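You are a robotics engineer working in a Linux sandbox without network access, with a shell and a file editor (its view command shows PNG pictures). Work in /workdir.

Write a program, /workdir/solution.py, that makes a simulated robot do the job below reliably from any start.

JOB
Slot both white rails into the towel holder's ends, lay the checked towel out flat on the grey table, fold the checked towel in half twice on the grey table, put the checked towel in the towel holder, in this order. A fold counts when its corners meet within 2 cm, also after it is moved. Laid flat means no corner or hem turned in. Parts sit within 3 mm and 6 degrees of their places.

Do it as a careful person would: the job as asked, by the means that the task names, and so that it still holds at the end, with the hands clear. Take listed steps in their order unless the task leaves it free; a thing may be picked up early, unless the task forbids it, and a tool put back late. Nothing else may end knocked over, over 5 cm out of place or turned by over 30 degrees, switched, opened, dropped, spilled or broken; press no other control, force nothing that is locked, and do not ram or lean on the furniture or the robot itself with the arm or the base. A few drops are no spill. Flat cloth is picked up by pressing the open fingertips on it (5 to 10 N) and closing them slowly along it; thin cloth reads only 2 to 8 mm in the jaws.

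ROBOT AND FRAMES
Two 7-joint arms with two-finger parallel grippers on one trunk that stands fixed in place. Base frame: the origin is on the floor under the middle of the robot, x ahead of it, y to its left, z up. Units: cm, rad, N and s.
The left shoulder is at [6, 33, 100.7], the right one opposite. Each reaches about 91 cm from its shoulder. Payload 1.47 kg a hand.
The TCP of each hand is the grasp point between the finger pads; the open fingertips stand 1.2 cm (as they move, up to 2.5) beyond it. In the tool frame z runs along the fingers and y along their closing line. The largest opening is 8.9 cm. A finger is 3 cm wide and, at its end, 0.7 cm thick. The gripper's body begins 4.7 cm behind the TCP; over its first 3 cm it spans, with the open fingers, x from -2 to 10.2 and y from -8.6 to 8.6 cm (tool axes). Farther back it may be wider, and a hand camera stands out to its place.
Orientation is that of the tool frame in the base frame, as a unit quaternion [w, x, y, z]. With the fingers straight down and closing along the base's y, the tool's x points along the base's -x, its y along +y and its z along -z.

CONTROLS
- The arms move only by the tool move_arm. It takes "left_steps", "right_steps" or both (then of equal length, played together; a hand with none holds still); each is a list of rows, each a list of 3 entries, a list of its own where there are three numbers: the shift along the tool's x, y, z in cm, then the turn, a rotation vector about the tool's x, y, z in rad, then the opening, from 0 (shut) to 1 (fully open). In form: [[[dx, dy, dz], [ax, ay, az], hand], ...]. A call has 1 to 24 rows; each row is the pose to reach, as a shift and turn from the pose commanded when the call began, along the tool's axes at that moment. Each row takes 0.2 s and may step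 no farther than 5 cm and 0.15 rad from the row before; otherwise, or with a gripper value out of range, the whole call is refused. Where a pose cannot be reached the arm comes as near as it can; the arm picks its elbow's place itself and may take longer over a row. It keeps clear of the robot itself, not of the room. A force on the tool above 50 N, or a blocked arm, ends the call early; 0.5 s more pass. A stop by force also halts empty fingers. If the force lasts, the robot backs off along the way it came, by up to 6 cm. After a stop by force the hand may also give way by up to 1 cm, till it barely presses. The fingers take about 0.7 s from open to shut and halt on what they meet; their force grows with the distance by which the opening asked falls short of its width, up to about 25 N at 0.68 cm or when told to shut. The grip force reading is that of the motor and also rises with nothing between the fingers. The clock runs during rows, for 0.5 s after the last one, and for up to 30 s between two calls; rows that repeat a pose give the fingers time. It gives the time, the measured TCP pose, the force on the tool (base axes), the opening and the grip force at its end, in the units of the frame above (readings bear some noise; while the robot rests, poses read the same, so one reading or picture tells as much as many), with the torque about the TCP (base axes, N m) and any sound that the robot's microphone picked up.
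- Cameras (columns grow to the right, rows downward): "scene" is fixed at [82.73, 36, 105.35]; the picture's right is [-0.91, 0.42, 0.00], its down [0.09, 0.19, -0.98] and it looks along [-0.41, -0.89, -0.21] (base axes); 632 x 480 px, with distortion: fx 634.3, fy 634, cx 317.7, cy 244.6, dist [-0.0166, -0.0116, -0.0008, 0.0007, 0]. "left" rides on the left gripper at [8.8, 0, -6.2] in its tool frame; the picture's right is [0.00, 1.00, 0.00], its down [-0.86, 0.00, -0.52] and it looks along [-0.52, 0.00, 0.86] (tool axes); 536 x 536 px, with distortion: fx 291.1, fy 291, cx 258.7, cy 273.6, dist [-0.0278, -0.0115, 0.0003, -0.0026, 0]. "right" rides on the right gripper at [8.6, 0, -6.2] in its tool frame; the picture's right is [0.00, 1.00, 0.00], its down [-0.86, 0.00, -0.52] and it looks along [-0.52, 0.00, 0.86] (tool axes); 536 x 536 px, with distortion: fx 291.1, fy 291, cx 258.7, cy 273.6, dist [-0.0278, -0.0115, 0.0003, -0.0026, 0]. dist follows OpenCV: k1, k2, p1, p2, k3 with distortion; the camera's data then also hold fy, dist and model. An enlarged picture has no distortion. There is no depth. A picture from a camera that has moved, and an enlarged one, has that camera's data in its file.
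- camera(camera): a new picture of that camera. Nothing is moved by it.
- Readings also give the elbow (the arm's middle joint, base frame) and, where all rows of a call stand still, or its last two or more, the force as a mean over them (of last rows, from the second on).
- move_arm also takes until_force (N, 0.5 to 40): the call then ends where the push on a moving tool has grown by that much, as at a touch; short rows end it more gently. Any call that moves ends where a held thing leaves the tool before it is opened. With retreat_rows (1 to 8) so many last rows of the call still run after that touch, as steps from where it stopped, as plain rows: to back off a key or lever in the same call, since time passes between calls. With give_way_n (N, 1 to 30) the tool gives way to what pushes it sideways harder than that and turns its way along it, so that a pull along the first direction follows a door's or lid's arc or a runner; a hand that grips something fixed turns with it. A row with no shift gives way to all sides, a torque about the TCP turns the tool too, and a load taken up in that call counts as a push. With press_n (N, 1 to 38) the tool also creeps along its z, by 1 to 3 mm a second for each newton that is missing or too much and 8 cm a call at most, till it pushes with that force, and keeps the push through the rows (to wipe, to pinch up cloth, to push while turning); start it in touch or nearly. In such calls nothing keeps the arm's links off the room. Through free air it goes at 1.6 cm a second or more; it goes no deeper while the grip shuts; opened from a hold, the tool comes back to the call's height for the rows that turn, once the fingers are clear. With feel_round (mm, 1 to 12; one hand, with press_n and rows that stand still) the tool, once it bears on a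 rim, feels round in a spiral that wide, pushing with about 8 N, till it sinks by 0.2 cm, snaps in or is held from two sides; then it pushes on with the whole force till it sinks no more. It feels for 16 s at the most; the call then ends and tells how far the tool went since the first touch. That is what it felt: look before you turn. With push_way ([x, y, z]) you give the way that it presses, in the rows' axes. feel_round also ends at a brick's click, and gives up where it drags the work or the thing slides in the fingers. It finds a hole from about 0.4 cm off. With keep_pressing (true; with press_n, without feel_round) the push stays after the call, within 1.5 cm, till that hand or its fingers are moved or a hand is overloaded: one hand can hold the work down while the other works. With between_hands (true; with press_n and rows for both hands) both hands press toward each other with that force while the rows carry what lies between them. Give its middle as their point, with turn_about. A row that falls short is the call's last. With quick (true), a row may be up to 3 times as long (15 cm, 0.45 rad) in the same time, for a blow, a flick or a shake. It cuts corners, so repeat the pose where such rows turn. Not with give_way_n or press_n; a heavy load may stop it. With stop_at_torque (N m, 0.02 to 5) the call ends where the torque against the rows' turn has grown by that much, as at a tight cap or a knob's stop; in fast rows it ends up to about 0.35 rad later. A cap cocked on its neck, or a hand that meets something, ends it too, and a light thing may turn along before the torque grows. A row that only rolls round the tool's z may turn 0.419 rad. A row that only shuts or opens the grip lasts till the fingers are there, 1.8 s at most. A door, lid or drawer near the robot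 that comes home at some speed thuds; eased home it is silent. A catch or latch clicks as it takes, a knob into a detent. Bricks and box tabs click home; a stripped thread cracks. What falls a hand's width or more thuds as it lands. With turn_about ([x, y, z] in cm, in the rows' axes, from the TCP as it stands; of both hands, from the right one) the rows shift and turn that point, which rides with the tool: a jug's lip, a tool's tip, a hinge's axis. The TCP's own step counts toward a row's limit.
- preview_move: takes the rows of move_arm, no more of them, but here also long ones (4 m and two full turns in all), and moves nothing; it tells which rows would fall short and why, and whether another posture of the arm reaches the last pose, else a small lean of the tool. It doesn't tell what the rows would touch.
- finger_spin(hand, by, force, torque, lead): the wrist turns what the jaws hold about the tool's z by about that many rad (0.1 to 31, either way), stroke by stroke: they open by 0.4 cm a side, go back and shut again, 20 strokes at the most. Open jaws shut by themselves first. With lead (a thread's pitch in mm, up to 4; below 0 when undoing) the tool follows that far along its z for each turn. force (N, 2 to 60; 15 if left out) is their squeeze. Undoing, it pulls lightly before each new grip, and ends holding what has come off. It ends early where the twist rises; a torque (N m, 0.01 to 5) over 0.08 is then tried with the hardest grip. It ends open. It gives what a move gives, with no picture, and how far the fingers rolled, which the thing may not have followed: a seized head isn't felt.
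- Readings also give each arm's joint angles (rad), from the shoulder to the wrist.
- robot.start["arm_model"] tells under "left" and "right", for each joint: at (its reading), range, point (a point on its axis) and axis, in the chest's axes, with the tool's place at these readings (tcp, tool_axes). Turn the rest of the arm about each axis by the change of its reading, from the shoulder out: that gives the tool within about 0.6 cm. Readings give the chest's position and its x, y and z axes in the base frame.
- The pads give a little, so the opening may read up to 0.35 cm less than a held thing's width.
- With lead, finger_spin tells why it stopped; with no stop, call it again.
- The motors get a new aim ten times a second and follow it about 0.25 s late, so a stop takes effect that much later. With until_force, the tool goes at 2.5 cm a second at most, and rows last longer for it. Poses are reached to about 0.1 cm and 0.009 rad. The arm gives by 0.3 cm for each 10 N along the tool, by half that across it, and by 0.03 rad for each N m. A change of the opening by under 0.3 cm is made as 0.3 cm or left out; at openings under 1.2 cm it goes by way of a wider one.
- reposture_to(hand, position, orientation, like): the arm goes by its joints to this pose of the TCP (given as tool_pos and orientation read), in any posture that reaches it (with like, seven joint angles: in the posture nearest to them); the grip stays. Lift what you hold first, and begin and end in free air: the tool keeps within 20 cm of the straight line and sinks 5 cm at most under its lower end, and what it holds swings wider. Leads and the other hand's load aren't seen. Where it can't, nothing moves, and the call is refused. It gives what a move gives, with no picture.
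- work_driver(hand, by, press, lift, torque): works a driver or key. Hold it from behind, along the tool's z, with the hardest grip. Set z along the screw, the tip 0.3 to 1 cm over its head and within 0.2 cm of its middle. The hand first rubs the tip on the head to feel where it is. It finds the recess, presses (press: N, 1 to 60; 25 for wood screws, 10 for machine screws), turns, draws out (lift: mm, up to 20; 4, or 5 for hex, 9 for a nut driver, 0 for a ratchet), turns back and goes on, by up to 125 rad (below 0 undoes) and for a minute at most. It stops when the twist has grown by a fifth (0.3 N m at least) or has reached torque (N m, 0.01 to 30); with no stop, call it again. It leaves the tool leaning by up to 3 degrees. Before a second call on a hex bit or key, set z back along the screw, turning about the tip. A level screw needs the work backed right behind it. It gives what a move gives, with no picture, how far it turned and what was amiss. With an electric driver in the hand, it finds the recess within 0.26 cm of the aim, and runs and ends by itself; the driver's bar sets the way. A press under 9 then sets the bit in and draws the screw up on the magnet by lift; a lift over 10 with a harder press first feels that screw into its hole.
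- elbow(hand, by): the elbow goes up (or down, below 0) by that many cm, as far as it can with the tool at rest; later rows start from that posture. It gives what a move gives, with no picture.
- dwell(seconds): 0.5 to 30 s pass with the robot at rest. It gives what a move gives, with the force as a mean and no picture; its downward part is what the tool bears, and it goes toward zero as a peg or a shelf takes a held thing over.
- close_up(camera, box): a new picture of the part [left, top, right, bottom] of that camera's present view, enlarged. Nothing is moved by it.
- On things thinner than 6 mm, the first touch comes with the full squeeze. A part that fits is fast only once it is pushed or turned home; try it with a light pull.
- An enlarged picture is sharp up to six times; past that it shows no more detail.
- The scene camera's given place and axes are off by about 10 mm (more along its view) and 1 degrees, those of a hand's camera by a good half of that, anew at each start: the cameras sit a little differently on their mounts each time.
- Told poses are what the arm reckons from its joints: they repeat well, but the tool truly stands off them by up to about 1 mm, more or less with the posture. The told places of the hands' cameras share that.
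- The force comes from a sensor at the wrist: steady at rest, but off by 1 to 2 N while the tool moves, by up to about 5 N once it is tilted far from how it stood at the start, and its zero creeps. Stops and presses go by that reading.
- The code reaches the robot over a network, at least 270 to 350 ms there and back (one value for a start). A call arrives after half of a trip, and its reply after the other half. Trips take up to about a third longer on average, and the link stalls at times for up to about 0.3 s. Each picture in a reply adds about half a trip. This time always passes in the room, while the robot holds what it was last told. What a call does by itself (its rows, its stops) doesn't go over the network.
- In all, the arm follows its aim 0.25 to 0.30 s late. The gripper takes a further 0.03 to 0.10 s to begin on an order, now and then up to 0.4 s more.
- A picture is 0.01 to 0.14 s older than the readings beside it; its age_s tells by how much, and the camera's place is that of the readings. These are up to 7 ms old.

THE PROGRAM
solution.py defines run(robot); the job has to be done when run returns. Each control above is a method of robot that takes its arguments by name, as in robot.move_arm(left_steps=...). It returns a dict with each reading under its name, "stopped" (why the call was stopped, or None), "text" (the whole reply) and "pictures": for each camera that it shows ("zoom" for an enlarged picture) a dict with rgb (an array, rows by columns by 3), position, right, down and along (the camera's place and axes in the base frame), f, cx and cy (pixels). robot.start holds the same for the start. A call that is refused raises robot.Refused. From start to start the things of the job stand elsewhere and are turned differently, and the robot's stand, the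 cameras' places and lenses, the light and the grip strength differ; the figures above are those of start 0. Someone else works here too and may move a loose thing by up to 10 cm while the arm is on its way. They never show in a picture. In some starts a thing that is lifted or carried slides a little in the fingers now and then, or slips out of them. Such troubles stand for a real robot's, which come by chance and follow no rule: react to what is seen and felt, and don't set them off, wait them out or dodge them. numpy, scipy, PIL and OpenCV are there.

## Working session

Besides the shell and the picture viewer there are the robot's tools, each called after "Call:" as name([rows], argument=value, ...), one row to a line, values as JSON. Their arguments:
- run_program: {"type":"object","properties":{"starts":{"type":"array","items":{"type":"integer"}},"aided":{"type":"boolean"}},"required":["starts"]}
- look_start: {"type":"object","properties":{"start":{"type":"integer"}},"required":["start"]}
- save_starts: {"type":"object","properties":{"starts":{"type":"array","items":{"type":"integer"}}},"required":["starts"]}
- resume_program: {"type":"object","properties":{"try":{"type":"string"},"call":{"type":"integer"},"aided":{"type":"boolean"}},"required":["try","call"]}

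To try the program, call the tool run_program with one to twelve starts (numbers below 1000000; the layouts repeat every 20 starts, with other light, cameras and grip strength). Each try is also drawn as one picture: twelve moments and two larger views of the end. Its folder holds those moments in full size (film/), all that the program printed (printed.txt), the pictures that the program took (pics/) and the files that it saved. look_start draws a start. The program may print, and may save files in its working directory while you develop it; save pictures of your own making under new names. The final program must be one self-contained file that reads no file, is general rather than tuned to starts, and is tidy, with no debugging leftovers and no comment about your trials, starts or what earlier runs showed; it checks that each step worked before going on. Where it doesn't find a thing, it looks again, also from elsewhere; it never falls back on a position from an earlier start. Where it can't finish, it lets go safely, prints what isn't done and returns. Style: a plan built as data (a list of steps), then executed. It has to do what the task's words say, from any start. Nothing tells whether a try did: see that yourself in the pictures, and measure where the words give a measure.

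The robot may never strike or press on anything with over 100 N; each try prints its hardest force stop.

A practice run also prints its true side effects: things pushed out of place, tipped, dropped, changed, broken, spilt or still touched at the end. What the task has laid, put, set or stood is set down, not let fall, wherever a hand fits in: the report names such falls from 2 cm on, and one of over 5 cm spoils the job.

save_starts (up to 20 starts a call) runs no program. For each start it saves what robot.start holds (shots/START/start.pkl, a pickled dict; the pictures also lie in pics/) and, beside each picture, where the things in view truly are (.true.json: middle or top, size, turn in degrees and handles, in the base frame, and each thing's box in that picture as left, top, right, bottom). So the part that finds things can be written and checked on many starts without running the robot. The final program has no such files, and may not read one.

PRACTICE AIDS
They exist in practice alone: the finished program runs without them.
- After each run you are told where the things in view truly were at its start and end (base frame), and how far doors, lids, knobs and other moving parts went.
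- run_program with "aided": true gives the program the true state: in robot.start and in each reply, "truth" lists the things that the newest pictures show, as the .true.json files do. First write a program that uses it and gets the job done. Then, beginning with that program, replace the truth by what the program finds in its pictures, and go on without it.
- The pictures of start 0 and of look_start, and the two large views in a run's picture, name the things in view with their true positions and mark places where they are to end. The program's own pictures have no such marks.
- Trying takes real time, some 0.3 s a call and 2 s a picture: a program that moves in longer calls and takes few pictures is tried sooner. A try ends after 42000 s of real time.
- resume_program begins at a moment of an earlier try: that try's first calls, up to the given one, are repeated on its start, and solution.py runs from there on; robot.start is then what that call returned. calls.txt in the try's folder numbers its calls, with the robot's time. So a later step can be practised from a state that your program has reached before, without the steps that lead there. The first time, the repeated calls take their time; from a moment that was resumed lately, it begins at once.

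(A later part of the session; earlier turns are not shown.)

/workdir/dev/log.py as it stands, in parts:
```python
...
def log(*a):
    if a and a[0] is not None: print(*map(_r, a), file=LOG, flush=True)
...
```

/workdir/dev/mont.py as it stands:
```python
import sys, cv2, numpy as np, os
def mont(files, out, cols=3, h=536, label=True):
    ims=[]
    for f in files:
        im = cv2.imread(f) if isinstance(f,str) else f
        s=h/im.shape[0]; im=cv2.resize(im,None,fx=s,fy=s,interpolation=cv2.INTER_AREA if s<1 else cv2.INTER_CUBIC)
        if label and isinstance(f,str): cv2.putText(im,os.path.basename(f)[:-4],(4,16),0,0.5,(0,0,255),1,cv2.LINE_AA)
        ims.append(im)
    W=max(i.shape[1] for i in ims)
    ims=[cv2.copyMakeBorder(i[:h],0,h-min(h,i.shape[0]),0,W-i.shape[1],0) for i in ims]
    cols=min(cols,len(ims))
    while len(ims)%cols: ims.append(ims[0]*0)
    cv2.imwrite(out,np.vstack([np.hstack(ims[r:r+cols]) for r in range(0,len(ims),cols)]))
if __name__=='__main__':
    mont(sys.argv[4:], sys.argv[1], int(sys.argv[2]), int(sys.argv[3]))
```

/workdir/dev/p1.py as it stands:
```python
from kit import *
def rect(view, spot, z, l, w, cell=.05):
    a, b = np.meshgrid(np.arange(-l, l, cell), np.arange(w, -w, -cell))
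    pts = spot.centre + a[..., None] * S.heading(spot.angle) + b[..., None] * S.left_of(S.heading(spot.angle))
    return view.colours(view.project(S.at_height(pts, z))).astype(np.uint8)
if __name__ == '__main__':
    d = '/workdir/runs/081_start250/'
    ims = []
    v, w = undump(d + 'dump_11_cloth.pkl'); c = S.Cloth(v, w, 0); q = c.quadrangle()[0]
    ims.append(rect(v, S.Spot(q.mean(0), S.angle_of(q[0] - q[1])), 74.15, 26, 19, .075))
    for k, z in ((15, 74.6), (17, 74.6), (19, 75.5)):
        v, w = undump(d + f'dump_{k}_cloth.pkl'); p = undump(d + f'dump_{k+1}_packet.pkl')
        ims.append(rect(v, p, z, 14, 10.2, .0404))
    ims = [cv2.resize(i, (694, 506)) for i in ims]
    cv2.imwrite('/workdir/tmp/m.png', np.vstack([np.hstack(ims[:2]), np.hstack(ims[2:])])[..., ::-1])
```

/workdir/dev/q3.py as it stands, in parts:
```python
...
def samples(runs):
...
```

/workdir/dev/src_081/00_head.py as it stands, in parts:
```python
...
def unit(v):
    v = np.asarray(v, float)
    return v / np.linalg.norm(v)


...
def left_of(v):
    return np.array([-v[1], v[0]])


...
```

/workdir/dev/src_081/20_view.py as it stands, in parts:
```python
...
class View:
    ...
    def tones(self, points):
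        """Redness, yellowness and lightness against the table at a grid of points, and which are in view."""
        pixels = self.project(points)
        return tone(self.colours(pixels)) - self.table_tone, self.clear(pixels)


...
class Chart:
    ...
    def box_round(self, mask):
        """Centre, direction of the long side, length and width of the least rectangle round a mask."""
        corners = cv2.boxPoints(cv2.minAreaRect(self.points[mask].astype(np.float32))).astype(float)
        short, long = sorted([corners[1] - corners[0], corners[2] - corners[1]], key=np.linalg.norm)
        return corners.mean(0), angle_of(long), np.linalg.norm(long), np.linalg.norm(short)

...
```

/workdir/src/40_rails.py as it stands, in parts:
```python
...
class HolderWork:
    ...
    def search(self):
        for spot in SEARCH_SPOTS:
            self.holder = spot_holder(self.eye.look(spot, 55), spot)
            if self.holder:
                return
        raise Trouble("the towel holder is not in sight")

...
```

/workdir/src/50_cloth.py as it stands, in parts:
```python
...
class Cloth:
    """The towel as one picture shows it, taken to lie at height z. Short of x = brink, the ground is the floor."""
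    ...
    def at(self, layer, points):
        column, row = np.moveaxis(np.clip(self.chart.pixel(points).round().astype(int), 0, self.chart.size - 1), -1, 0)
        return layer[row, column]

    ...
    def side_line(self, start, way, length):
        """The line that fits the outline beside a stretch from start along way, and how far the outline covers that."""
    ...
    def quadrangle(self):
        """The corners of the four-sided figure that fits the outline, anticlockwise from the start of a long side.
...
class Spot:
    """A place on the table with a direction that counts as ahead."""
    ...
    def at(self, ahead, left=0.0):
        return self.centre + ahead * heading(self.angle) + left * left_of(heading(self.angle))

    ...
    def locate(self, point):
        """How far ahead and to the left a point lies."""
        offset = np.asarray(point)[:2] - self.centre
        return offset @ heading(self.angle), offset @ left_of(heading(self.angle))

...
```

View /workdir/tmp/m.png

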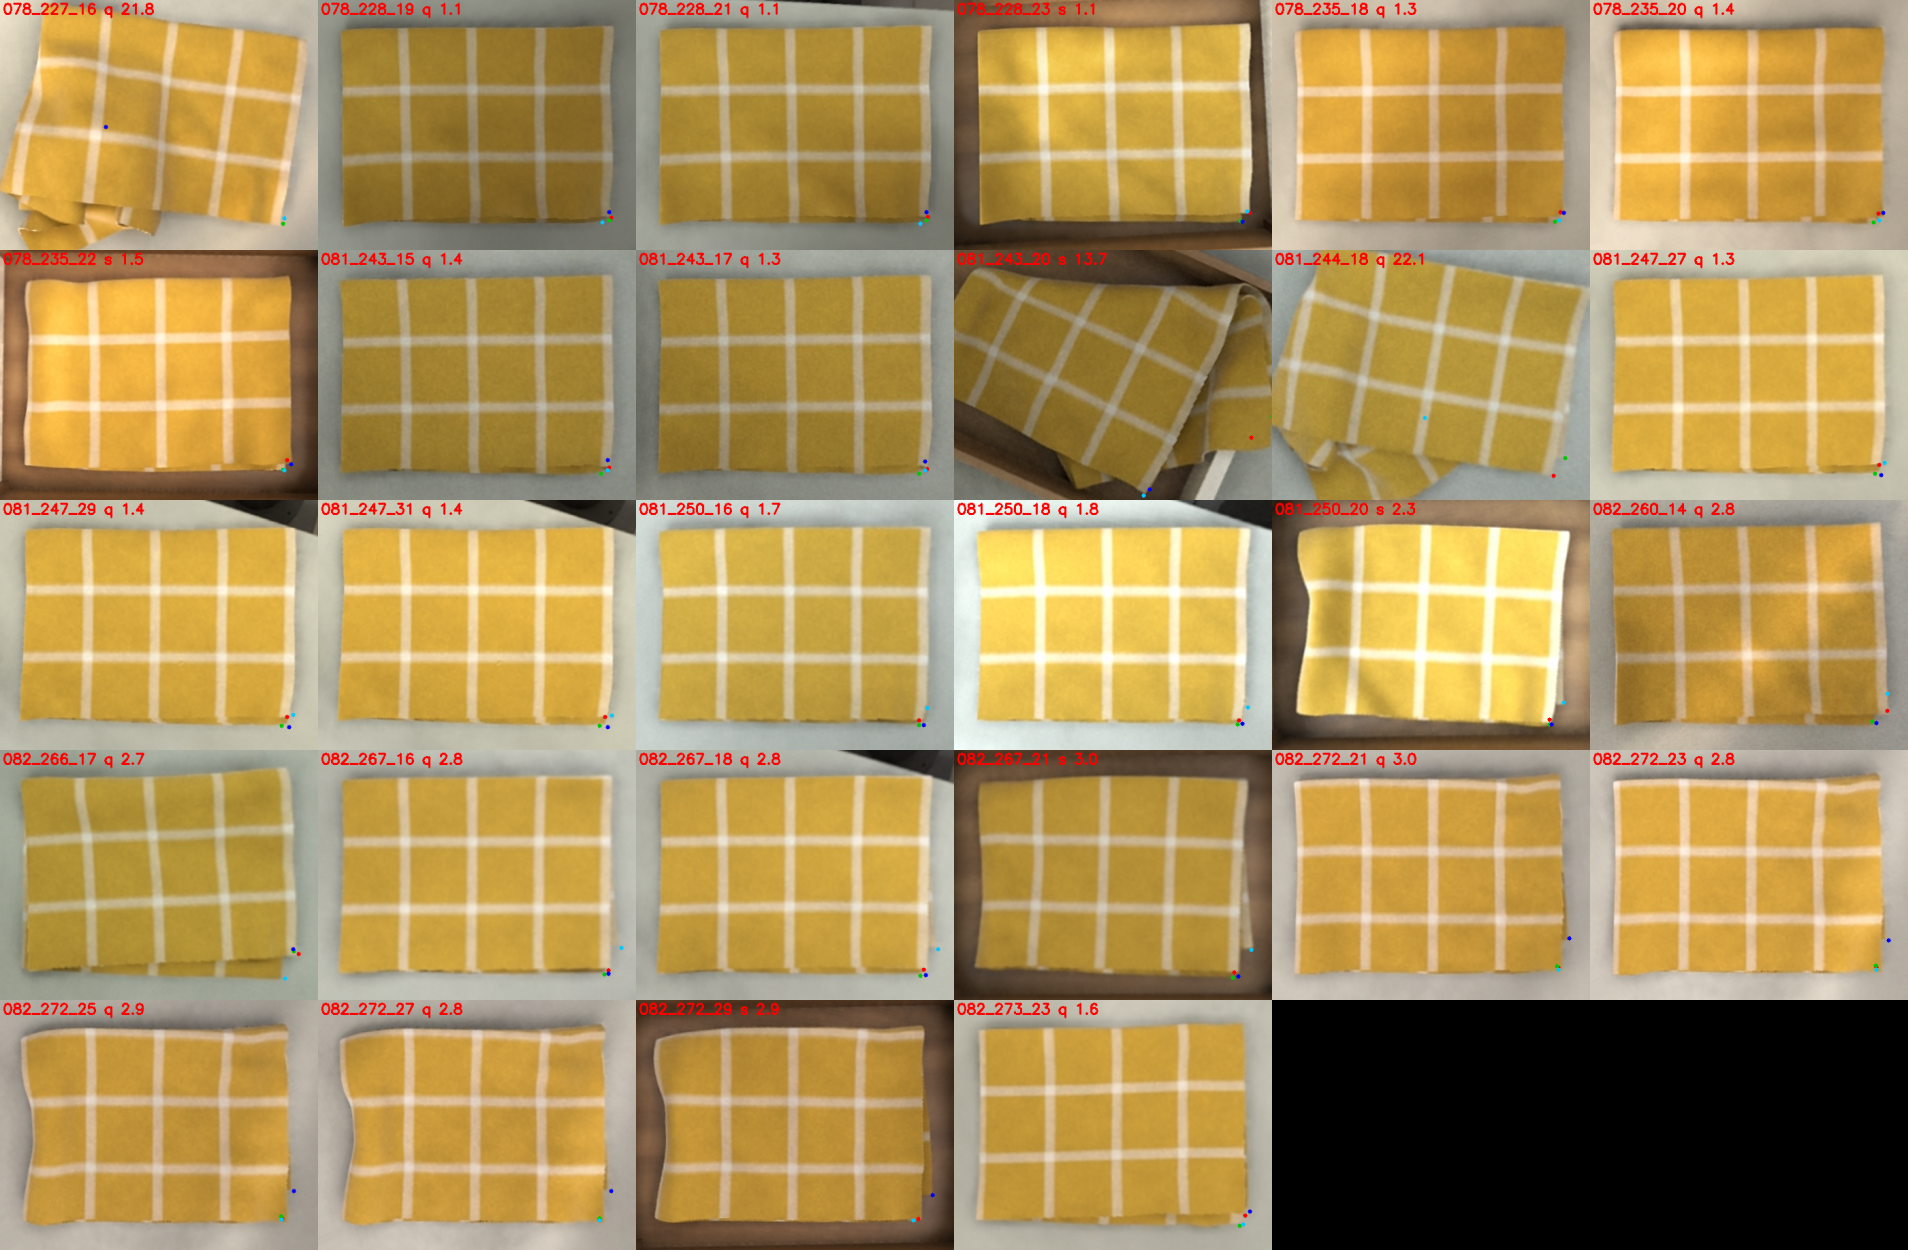

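```bash
cd /workdir/dev; cat > q4.py <<'E'
from q3 import *
from scipy import ndimage
def profile(cloth, pts):
    return cloth.at(cloth.tones[...,1],pts), cloth.at(cloth.mask,pts)
def stripes(cloth, spot, ahead, span):
    """along left"""
    t=np.arange(-span,span,.1)
    pts=np.array([[spot.at(a,b) for b in t] for a in ahead])
    y,m=profile(cloth,pts); m=m.mean(0)>.5; y=np.median(y,0)
    lo,hi=t[m][0],t[m][-1]
    y=ndimage.gaussian_filter1d(y,2.5); lev=np.median(y[m])
    k=np.flatnonzero((y==ndimage.minimum_filter1d(y,31))&(y<.7*lev)&(t>lo+1.2)&(t<hi-1.2))
    return lo,t[k],hi
for name,kind,v,w,p,C in samples(sys.argv[1:]):
    z={'half':74.4,'quarter':74.8,'stowed':75.6}[kind]
    c=S.Cloth(v,w,0,z)
    sp=max(np.linalg.norm(a-b) for a in C for b in C)
    if kind=='half':
        for aa in (-8,8):
            pass
        q=S.Spot(p.centre,p.angle-np.pi/2)
        lo,s,hi=stripes(c,q,np.arange(7.5,10,.2)*1,20)
        print(name,'HALF',np.round(np.diff([lo,*s,hi]),2))
        continue
    if sp>5: continue
    lo,s,hi=stripes(c,p,np.arange(8.8,10.8,.2),12)
    l2,s2,h2=stripes(c,p,np.arange(-10.5,-8.5,.2),12)
    q=S.Spot(p.centre,p.angle-np.pi/2)
    l3,s3,h3=stripes(c,q,np.arange(4.8,6.4,.2),15)
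    loc=np.array([p.locate(x) for x in C[np.argsort(-C[:,2])]])
    print(name,kind[0],round(sp,1),'hem end: open->crease',np.round(np.diff([lo,*s,hi]),2),'W',round(hi-lo,2),'| closed',np.round(np.diff([l2,*s2,h2]),2),'| true W',np.round(hi-loc[:,1],1),'| along',np.round(np.diff([l3,*s3,h3]),2),np.round(loc[:,0]-h3,1))
E
python3 q4.py 078 081 082
```

```text
078_221_12 HALF [5.2 6.  5.9 6.  5.8 4.6]
078_227_13 HALF [5.4 5.9 6.  5.9 6.  4.5]
078_228_17 HALF [5.2 6.  5.9 6.  5.9 4.7]
078_228_19 q 1.1 hem end: open->crease [5.7 5.9 5.5] W 17.1 | closed [5.5 6.  5.5] | true W [16.8 17.  17.2 16.3] | along [5.5 6.  5.8 6.2] [ 0.  -0.2 -0.7 -0.2]
078_228_21 q 1.1 hem end: open->crease [5.8 5.9 5.4] W 17.1 | closed [5.5 5.9 5.5] | true W [16.7 17.  17.3 16.3] | along [5.8 5.9 5.7 6.2] [-0.1 -0.2 -0.7 -0.2]
078_228_23 s 1.1 hem end: open->crease [6.5 5.9 5.4] W 17.8 | closed [5.9 5.9 5.3] | true W [16.5 17.3 16.4 17.3] | along [7.1 5.9 5.9 6.2] [-0.  -0.9 -0.2 -0.7]
078_230_10 HALF [5.1 6.  6.  6.  5.9 6.7]
078_231_17 HALF [5.3 6.  5.9 5.9 6.  4.8]
078_235_16 HALF [5.3 6.  5.9 6.  5.9 4.5]
078_235_18 q 1.3 hem end: open->crease [5.8 5.9 5.4] W 17.1 | closed [5.4 5.8 5.5] | true W [16.3 17.1 17.  16.3] | along [5.7 5.9 6.  5.3] [-0.1 -0.6 -0.2  0.2]
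078_235_20 q 1.4 hem end: open->crease [5.8 6.  5.3] W 17.1 | closed [5.5 5.9 5.4] | true W [16.3 17.1 16.9 16.3] | along [6.2 6.  5.9 5.4] [-0.2 -0.6 -0.2  0.2]
078_235_22 s 1.5 hem end: open->crease [6.3 5.9 5. ] W 17.2 | closed [5.3 5.9 5.2] | true W [16.  16.9 16.9 16.3] | along [6.2 5.9 5.8 5.7] [-0.4 -0.7 -0.6 -0.1]
081_242_17 HALF [5.3 6.1 6.  5.9 5.9 4.4]
081_242_20 HALF [5.2 6.1 5.7 5.8 5.8 4.4]
081_243_12 HALF [5.1 6.  5.9 6.  6.  4.6]
081_243_15 q 1.4 hem end: open->crease [5.9 5.9 5.5] W 17.3 | closed [5.3 5.9 5.5] | true W [16.9 17.4 17.1 16.2] | along [5.5 6.  5.9 6.3] [-0.3 -0.9 -0.4 -0.4]
081_243_17 q 1.3 hem end: open->crease [5.9 5.9 5.5] W 17.3 | closed [5.4 6.  5.4] | true W [17.  17.4 17.1 16.3] | along [5.7 5.9 5.9 6.3] [-0.3 -1.  -0.4 -0.4]
081_244_15 HALF [5.3 6.  5.9 6.  5.8 4.6]
081_245_13 HALF [5.2 6.  6.  6.  5.9 4.5]
081_245_16 HALF [5.2 6.  5.8 6.  5.9 4.5]
081_247_24 HALF [5.1 6.  5.9 6.  5.9 4.9]
081_247_27 q 1.3 hem end: open->crease [5.8 5.9 5.5] W 17.2 | closed [5.4 5.9 5.4] | true W [16.6 17.4 16.5 17.5] | along [5.7 5.9 6.  6.2] [-0.3 -0.7  0.2 -0.2]
081_247_29 q 1.4 hem end: open->crease [5.8 5.9 6.7] W 18.4 | closed [5.3 5.9 5.3] | true W [17.8 18.6 17.7 18.7] | along [5.7 6.  5.9 6.3] [-0.5 -1.   0.  -0.3]
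081_247_31 q 1.4 hem end: open->crease [5.8 5.9 6.7] W 18.4 | closed [5.4 5.9 5.3] | true W [17.8 18.6 17.7 18.7] | along [5.7 5.9 6.  6.3] [-0.5 -1.   0.1 -0.3]
081_250_13 HALF [5.2 6.  6.  5.9 6.  4.8]
081_250_16 q 1.7 hem end: open->crease [5.6 5.9 5.6] W 17.1 | closed [5.5 5.9 5.3] | true W [16.9 17.3 15.8 17.3] | along [5.2 6.  5.9 6.3] [-0.8 -0.8 -0.1 -0.4]
081_250_18 q 1.8 hem end: open->crease [5.6 5.9 5.6] W 17.1 | closed [5.4 5.8 5.4] | true W [16.9 17.3 15.8 17.2] | along [5.2 6.  5.9 6.2] [-0.5 -0.6  0.3 -0.2]
081_250_20 s 2.3 hem end: open->crease [5.8 5.9 5.7] W 17.4 | closed [6.7 6.  4.9] | true W [16.8 17.2 15.3 17.1] | along [4.8 5.9 5.8 6.5] [-0.9 -0.9  0.4 -0.7]
082_260_12 HALF [5.3 5.9 6.  6.  6.  4.5]
082_260_14 q 2.8 hem end: open->crease [6.1 6.  5.3] W 17.4 | closed [5.6 6.  5.3] | true W [16.3 17.2 14.8 17.3] | along [5.5 6.  5.9 6.2] [ 0.2 -1.1  0.2 -0.7]
082_262_16 HALF [5.2 6.  5.9 6.  5.9 4.5]
082_262_19 HALF [5.2 5.9 5.7 5.8 5.9 4.5]
082_265_17 HALF [4.4 6.1 5.9 6.  5.9 5.5]
082_265_20 HALF [4.4 6.1 5.7 5.7 6.  5.5]
082_266_14 HALF [5.3 6.  6.  5.9 6.  4.6]
082_266_17 q 2.7 hem end: open->crease [7.2 5.9 5.3] W 18.4 | closed [5.5 5.9 5.4] | true W [16.3 16.  18.4 15.8] | along [5.9 5.9 6.  6. ] [ 0.3 -0.1 -0.9 -0.2]
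082_267_13 HALF [5.3 5.9 6.  5.9 6.  5. ]
082_267_16 q 2.8 hem end: open->crease [5.6 5.9 5.5] W 17.0 | closed [5.5 5.9 5.5] | true W [16.9 17.3 14.9 17.2] | along [5.4 6.  5.9 6.6] [-0.4 -0.8  0.7 -0.4]
082_267_18 q 2.8 hem end: open->crease [5.7 5.9 5.5] W 17.1 | closed [5.5 6.  5.4] | true W [16.9 17.4 15.  17.3] | along [5.6 5.9 5.8 6.7] [-0.7 -0.9  0.6 -0.5]
082_267_21 s 3.0 hem end: open->crease [5.7 6.  6.4] W 18.1 | closed [5.7 5.9 4.9] | true W [17.8 18.3 15.8 18.2] | along [4.7 5.9 5.8 7.6] [-1.6 -1.7 -0.1 -1.3]
082_272_18 HALF [4.5 6.  5.9 6.  5.9 5.4]
082_272_21 q 3.0 hem end: open->crease [4.5 6.  6.7] W 17.2 | closed [4.8 5.9 6.4] | true W [17.  16.9 17.2 14.4] | along [5.7 5.9 6.  5.7] [-0.6 -0.7 -0.6  0.4]
082_272_23 q 2.8 hem end: open->crease [4.4 6.1 6.6] W 17.1 | closed [4.8 5.9 6.4] | true W [16.9 16.7 17.  14.5] | along [5.6 6.  5.9 5.7] [-0.6 -0.7 -0.6  0.5]
082_272_25 q 2.9 hem end: open->crease [4.4 6.  6.7] W 17.1 | closed [4.6 6.1 6.4] | true W [17.  16.8 17.1 14.5] | along [5.4 5.9 6.  5.7] [-0.6 -0.8 -0.7  0.4]
082_272_27 q 2.8 hem end: open->crease [4.4 6.  6.6] W 17.0 | closed [4.5 6.1 6.2] | true W [16.9 16.8 17.  14.5] | along [5.3 5.9 5.9 5.5] [-0.4 -0.4 -0.4  0.6]
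082_272_29 s 2.9 hem end: open->crease [4.6 5.9 6.6] W 17.1 | closed [4.7 6.  6. ] | true W [16.9 17.  17.  14.8] | along [5.8 6.  5.9 6.8] [-1.6 -2.1 -2.1 -0.3]
082_273_20 HALF [5.5 6.  5.9 6.  6.  4.6]
082_273_23 q 1.6 hem end: open->crease [6.3 5.9 5.3] W 17.5 | closed [5.4 5.9 5.4] | true W [16.8 17.7 17.6 16.4] | along [6.2 5.9 5.8 5.7] [-0.2 -0.6 -0.3  0.3]
```

```bash
cd /workdir; cat > dev/c6.py <<'E'
import glob,re,sys,numpy as np
def tr(t):
    C=np.array(eval(re.search(r'TRUTH (\[\[.*?\]\])',t).group(1))); return C,float(re.search(r'\] ([\d.]+) ([\d.]+) pairs',t).group(2))
for d in sorted(sum([glob.glob(f'/workdir/runs/{a}*') for a in sys.argv[1:]],[])):
    L=open(d+'/log.txt').read().splitlines(); on=False; out=[]; half=''
    for i,l in enumerate(L):
        if l.startswith('STEP'):
            if 'new middle' in l:
                if out: print(d[-12:],' '.join(out))
                on=True; out=[half]
            elif 'again' not in l and 'second fold' not in l: on=False
            step=l
        if l.startswith('folded') and 'first fold' in step and 'TRUTH' in L[i+1]: half='h'+'/'.join(L[i+1].split('pairs [')[1].split()[:2])
        if not on: continue
        if l.startswith('VARIANT'): out.append('V'+l[-1])
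        if l.startswith('pinch'): out.append(l.split("'")[1][0].upper()+re.findall(r'\]\)?,? (\d\.\d+)',l)[0])
        if l.startswith('  moved'): out.append('m('+','.join(re.findall(r'\]\)?,? (\d\.\d+)',l))+')')
        if l.startswith('folded') and 'TRUTH' in L[i+1]:
            C,z=tr(L[i+1]); out.append('=> %.1f top %.1f'%(max(np.linalg.norm(a-b) for a in C for b in C),z-74))
        if l.startswith('TROUBLE'): out.append('!'+l[8:40])
    if out: print(d[-12:],' '.join(out))
E
python3 dev/c6.py 053 059 078 081 082
```

```text
053_start141 h1.4/0.9 R0.41 m(0.41) L0.65 m(0.55,0.41) m(0.53,0.41) m(0.41,0.41) => 3.6 top 2.9
053_start142 h0.9/3.3 R0.5 m(0.5) L0.68 m(0.43,0.5) m(0.43,0.5) m(0.5,0.5) => 2.1 top 1.6
053_start144 h0.4/1.2 R0.55 m(0.55) L0.24 m(0.24,0.55) m(0.24,0.55) m(0.24,0.4) => 21.7 top 4.5 !Trouble("the towel's corners do 
053_start146 h0.8/0.6 R0.4 m(0.23) L0.23 m(0.23,0.23) m(0.23,0.23) m(0.23,0.29) => 28.0 top 5.0 !Trouble("the towel's corners do 
053_start148 h0.8/2.7 R0.24 m(0.24) L0.24 m(0.24,0.24) m(0.24,0.24) m(0.24,0.24) => 24.3 top 6.4 !Trouble("the towel's corners do 
053_start158 h0.6/0.6 R0.53 m(0.53) L0.53 m(0.47,0.53) m(0.47,0.53) m(0.47,0.53) => 2.1 top 1.8
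059_start200 h0.6/0.5 R0.43 m(0.43) L0.48 m(0.48,0.43) m(0.43,0.41) m(0.43,0.41) => 1.8 top 2.1
059_start202 h0.4/0.6 R0.59 m(0.59) L0.51 m(0.41,0.59) m(0.41,0.59) m(0.41,0.41) => 1.7 top 1.6
059_start206 h1./1. R0.6 m(0.6) L0.52 m(0.52,0.6) m(0.48,0.6) m(0.48,0.4) => 2.3 top 1.7
059_start211 h0.9/0.3 R0.39 m(0.39) L0.55 m(0.55,0.39) m(0.53,0.39) m(0.53,0.37) => 1.9 top 1.7
059_start214 h1./0.8 R0.53 m(0.53) L0.53 m(0.53,0.53) m(0.49,0.53) m(0.49,0.49) => 2.9 top 2.0
078_start221 h0.6/0.4 R0.45 m(0.45) L0.63 m(0.59,0.45) m(0.45,0.38) m(0.45,0.38) !Trouble('the towel could not be 
078_start227 h0.6/0.2 R0.57 m(0.53) L0.46 m(0.23,0.53) m(0.23,0.49) m(0.23,0.49) => 21.8 top 4.5 !Trouble("the towel's corners do 
078_start228 h0.5/0.2 R0.52 m(0.52) L0.52 m(0.52,0.52) m(0.43,0.49) m(0.43,0.49) => 1.1 top 2.1
078_start230 h2.6/4.4 R0.81 m(0.28) L0.36 L0.36 L0.59 m(0.28,0.28) m(0.28,0.28) !OutOfReach('left hand out of rea m(0.28) m(0.25) m(0.25)
078_start231 h0.9/0.6 R0.45 m(0.45) L0.4 m(0.25,0.45) m(0.25,0.4) !OutOfReach('left hand out of rea m(0.25) m(0.25) m(0.25)
078_start235 h1./0.2 R0.53 m(0.53) L0.72 m(0.72,0.53) m(0.6,0.48) m(0.6,0.48) => 1.3 top 1.4
081_start242 h0.3/0.2 R0.46 m(0.23) m(0.23) !Missed('the jaws do not catch th
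081_start243 h0.7/0.4 R0.59 m(0.59) L0.59 m(0.59,0.59) m(0.43,0.4) m(0.43,0.4) => 1.4 top 2.0
081_start244 h0.5/0.2 R0.56 m(0.56) L0.45 L1.29 m(1.29,0.56) m(1.12,0.48) m(1.12,0.48) => 22.1 top 5.0 !Trouble("the towel's corners do 
081_start245 h0.7/0.4 R0.33 m(0.33) m(0.33) !Missed('the jaws do not catch th
081_start245 h0.7/0.3 R0.33 m(0.33) m(0.33) !Missed('the jaws do not catch th
081_start247 h0.6/0.9 R0.53 m(0.53) L0.71 m(0.53,0.53) m(0.44,0.48) m(0.44,0.48) => 1.3 top 1.8
081_start250 h0.9/0.6 R0.44 m(0.44) L0.8 m(0.52,0.44) m(0.48,0.4) m(0.48,0.4) => 1.7 top 1.6
082_start260 h0.7/0.5 V0 R0.51 m(0.51) L0.72 m(0.39,0.51) m(0.39,0.45) m(0.39,0.45) => 2.8 top 3.4 !Trouble("the towel's corners do 
082_start262 h0.5/0.6 V2 R0.27 m(0.27) m(0.3) !Missed('the jaws do not catch th
082_start265 h1./0.5 V2 R0.29 m(0.29) m(0.29) !Missed('the jaws do not catch th
082_start266 h0.5/0.2 V0 R0.51 m(0.51) L1.25 L0.45 m(0.45,0.51) m(0.38,0.48) m(0.38,0.48) => 2.7 top 2.0 !Trouble("the towel's corners do 
082_start267 h1./0.7 V1 R0.37 m(0.37) L0.65 m(0.51,0.37) m(0.37,0.37) m(0.37,0.37) => 2.8 top 1.8
082_start272 h0.4/0.6 V0 R0.53 m(0.53) L0.68 m(0.4,0.53) m(0.4,0.48) m(0.4,0.48) => 3.0 top 1.7
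082_start273 h0.2/0.6 V1 R0.58 m(0.58) L0.79 m(0.47,0.58) m(0.4,0.36) m(0.4,0.36) => 1.6 top 1.5 !Trouble("the towel's corners do 
```

```bash
cd /workdir/dev; cat > q5.py <<'E'
from q3 import *
def notch(self, corner, ways):
    ends=[]
    for way in ways:
        (point,along,_),_=self.side_line(corner+2.5*way,way,7.5)
        off=self.outline-point
        on=self.outline[abs(off@S.left_of(along))<TOL]
        ends.append(on[np.argmin(on@along)])
    return ends
TOL=float(os.environ.get('TOL',.3))
ims=[]
for name,kind,v,w,p,C in samples(sys.argv[1:]):
    if kind=='half': continue
    z={'half':74.4,'quarter':74.8,'stowed':75.6}[kind]
    c=S.Cloth(v,w,0,z)
    sp=max(np.linalg.norm(a-b) for a in C for b in C)
    if sp>5: continue
    q=c.quadrangle()[0]; k=np.argmin(np.linalg.norm(q-p.at(12,-8),axis=1))
    e=notch(c,q[k],[S.unit(q[k-1]-q[k]),S.unit(q[(k+1)%4]-q[k])])
    print(name,kind[0],round(sp,1),round(np.linalg.norm(e[0]-e[1]),2),np.round(c.chart.box_round(c.mask)[2:],2))
    s=S.Spot(p.at(10,-6),p.angle)
    im=rect(v,s,z,5,5,.03)[...,::-1].copy()
    px=lambda x:(int((s.locate(x)[0]+5)/.03),int((5-s.locate(x)[1])/.03))
    for x in c.outline[::2]: cv2.circle(im,px(x),1,(255,0,255),-1)
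    for x in e: cv2.circle(im,px(x),6,(0,0,0),2)
    for x in C: cv2.circle(im,px(x),3,(255,0,0),-1)
    cv2.putText(im,f'{name} {sp:.1f} {np.linalg.norm(e[0]-e[1]):.1f}',(4,20),0,.65,(0,0,255),2); ims.append(im)
mont(ims,'/workdir/tmp/m.png',7,260)
E
python3 q5.py 078 081 082
```

```text
078_228_19 q 1.1 0.73 [24.   17.34]
078_228_21 q 1.1 0.59 [23.91 17.3 ]
078_228_23 s 1.1 1.84 [25.45 18.09]
078_235_18 q 1.3 0.9 [23.79 17.2 ]
078_235_20 q 1.4 0.75 [23.79 17.2 ]
078_235_22 s 1.5 0.89 [24.76 17.4 ]
081_243_15 q 1.4 1.54 [23.94 17.36]
081_243_17 q 1.3 1.31 [24.   17.43]
081_247_27 q 1.3 0.88 [24.01 17.58]
081_247_29 q 1.4 0.75 [24.06 18.63]
081_247_31 q 1.4 0.9 [24.11 18.62]
081_250_16 q 1.7 0.3 [23.81 17.14]
081_250_18 q 1.8 0.3 [23.91 17.25]
081_250_20 s 2.3 1.49 [24.29 18.24]
082_260_14 q 2.8 1.11 [23.82 17.62]
082_266_17 q 2.7 2.26 [23.98 18.42]
082_267_16 q 2.8 1.91 [24.25 17.24]
082_267_18 q 2.8 1.87 [24.2  17.35]
082_267_21 s 3.0 2.13 [25.17 18.26]
082_272_21 q 3.0 2.62 [23.79 17.45]
082_272_23 q 2.8 2.52 [23.72 17.46]
082_272_25 q 2.9 2.65 [23.37 17.44]
082_272_27 q 2.8 2.66 [23.18 17.36]
082_272_29 s 2.9 0.45 [25.01 17.98]
082_273_23 q 1.6 1.12 [23.83 17.74]
```

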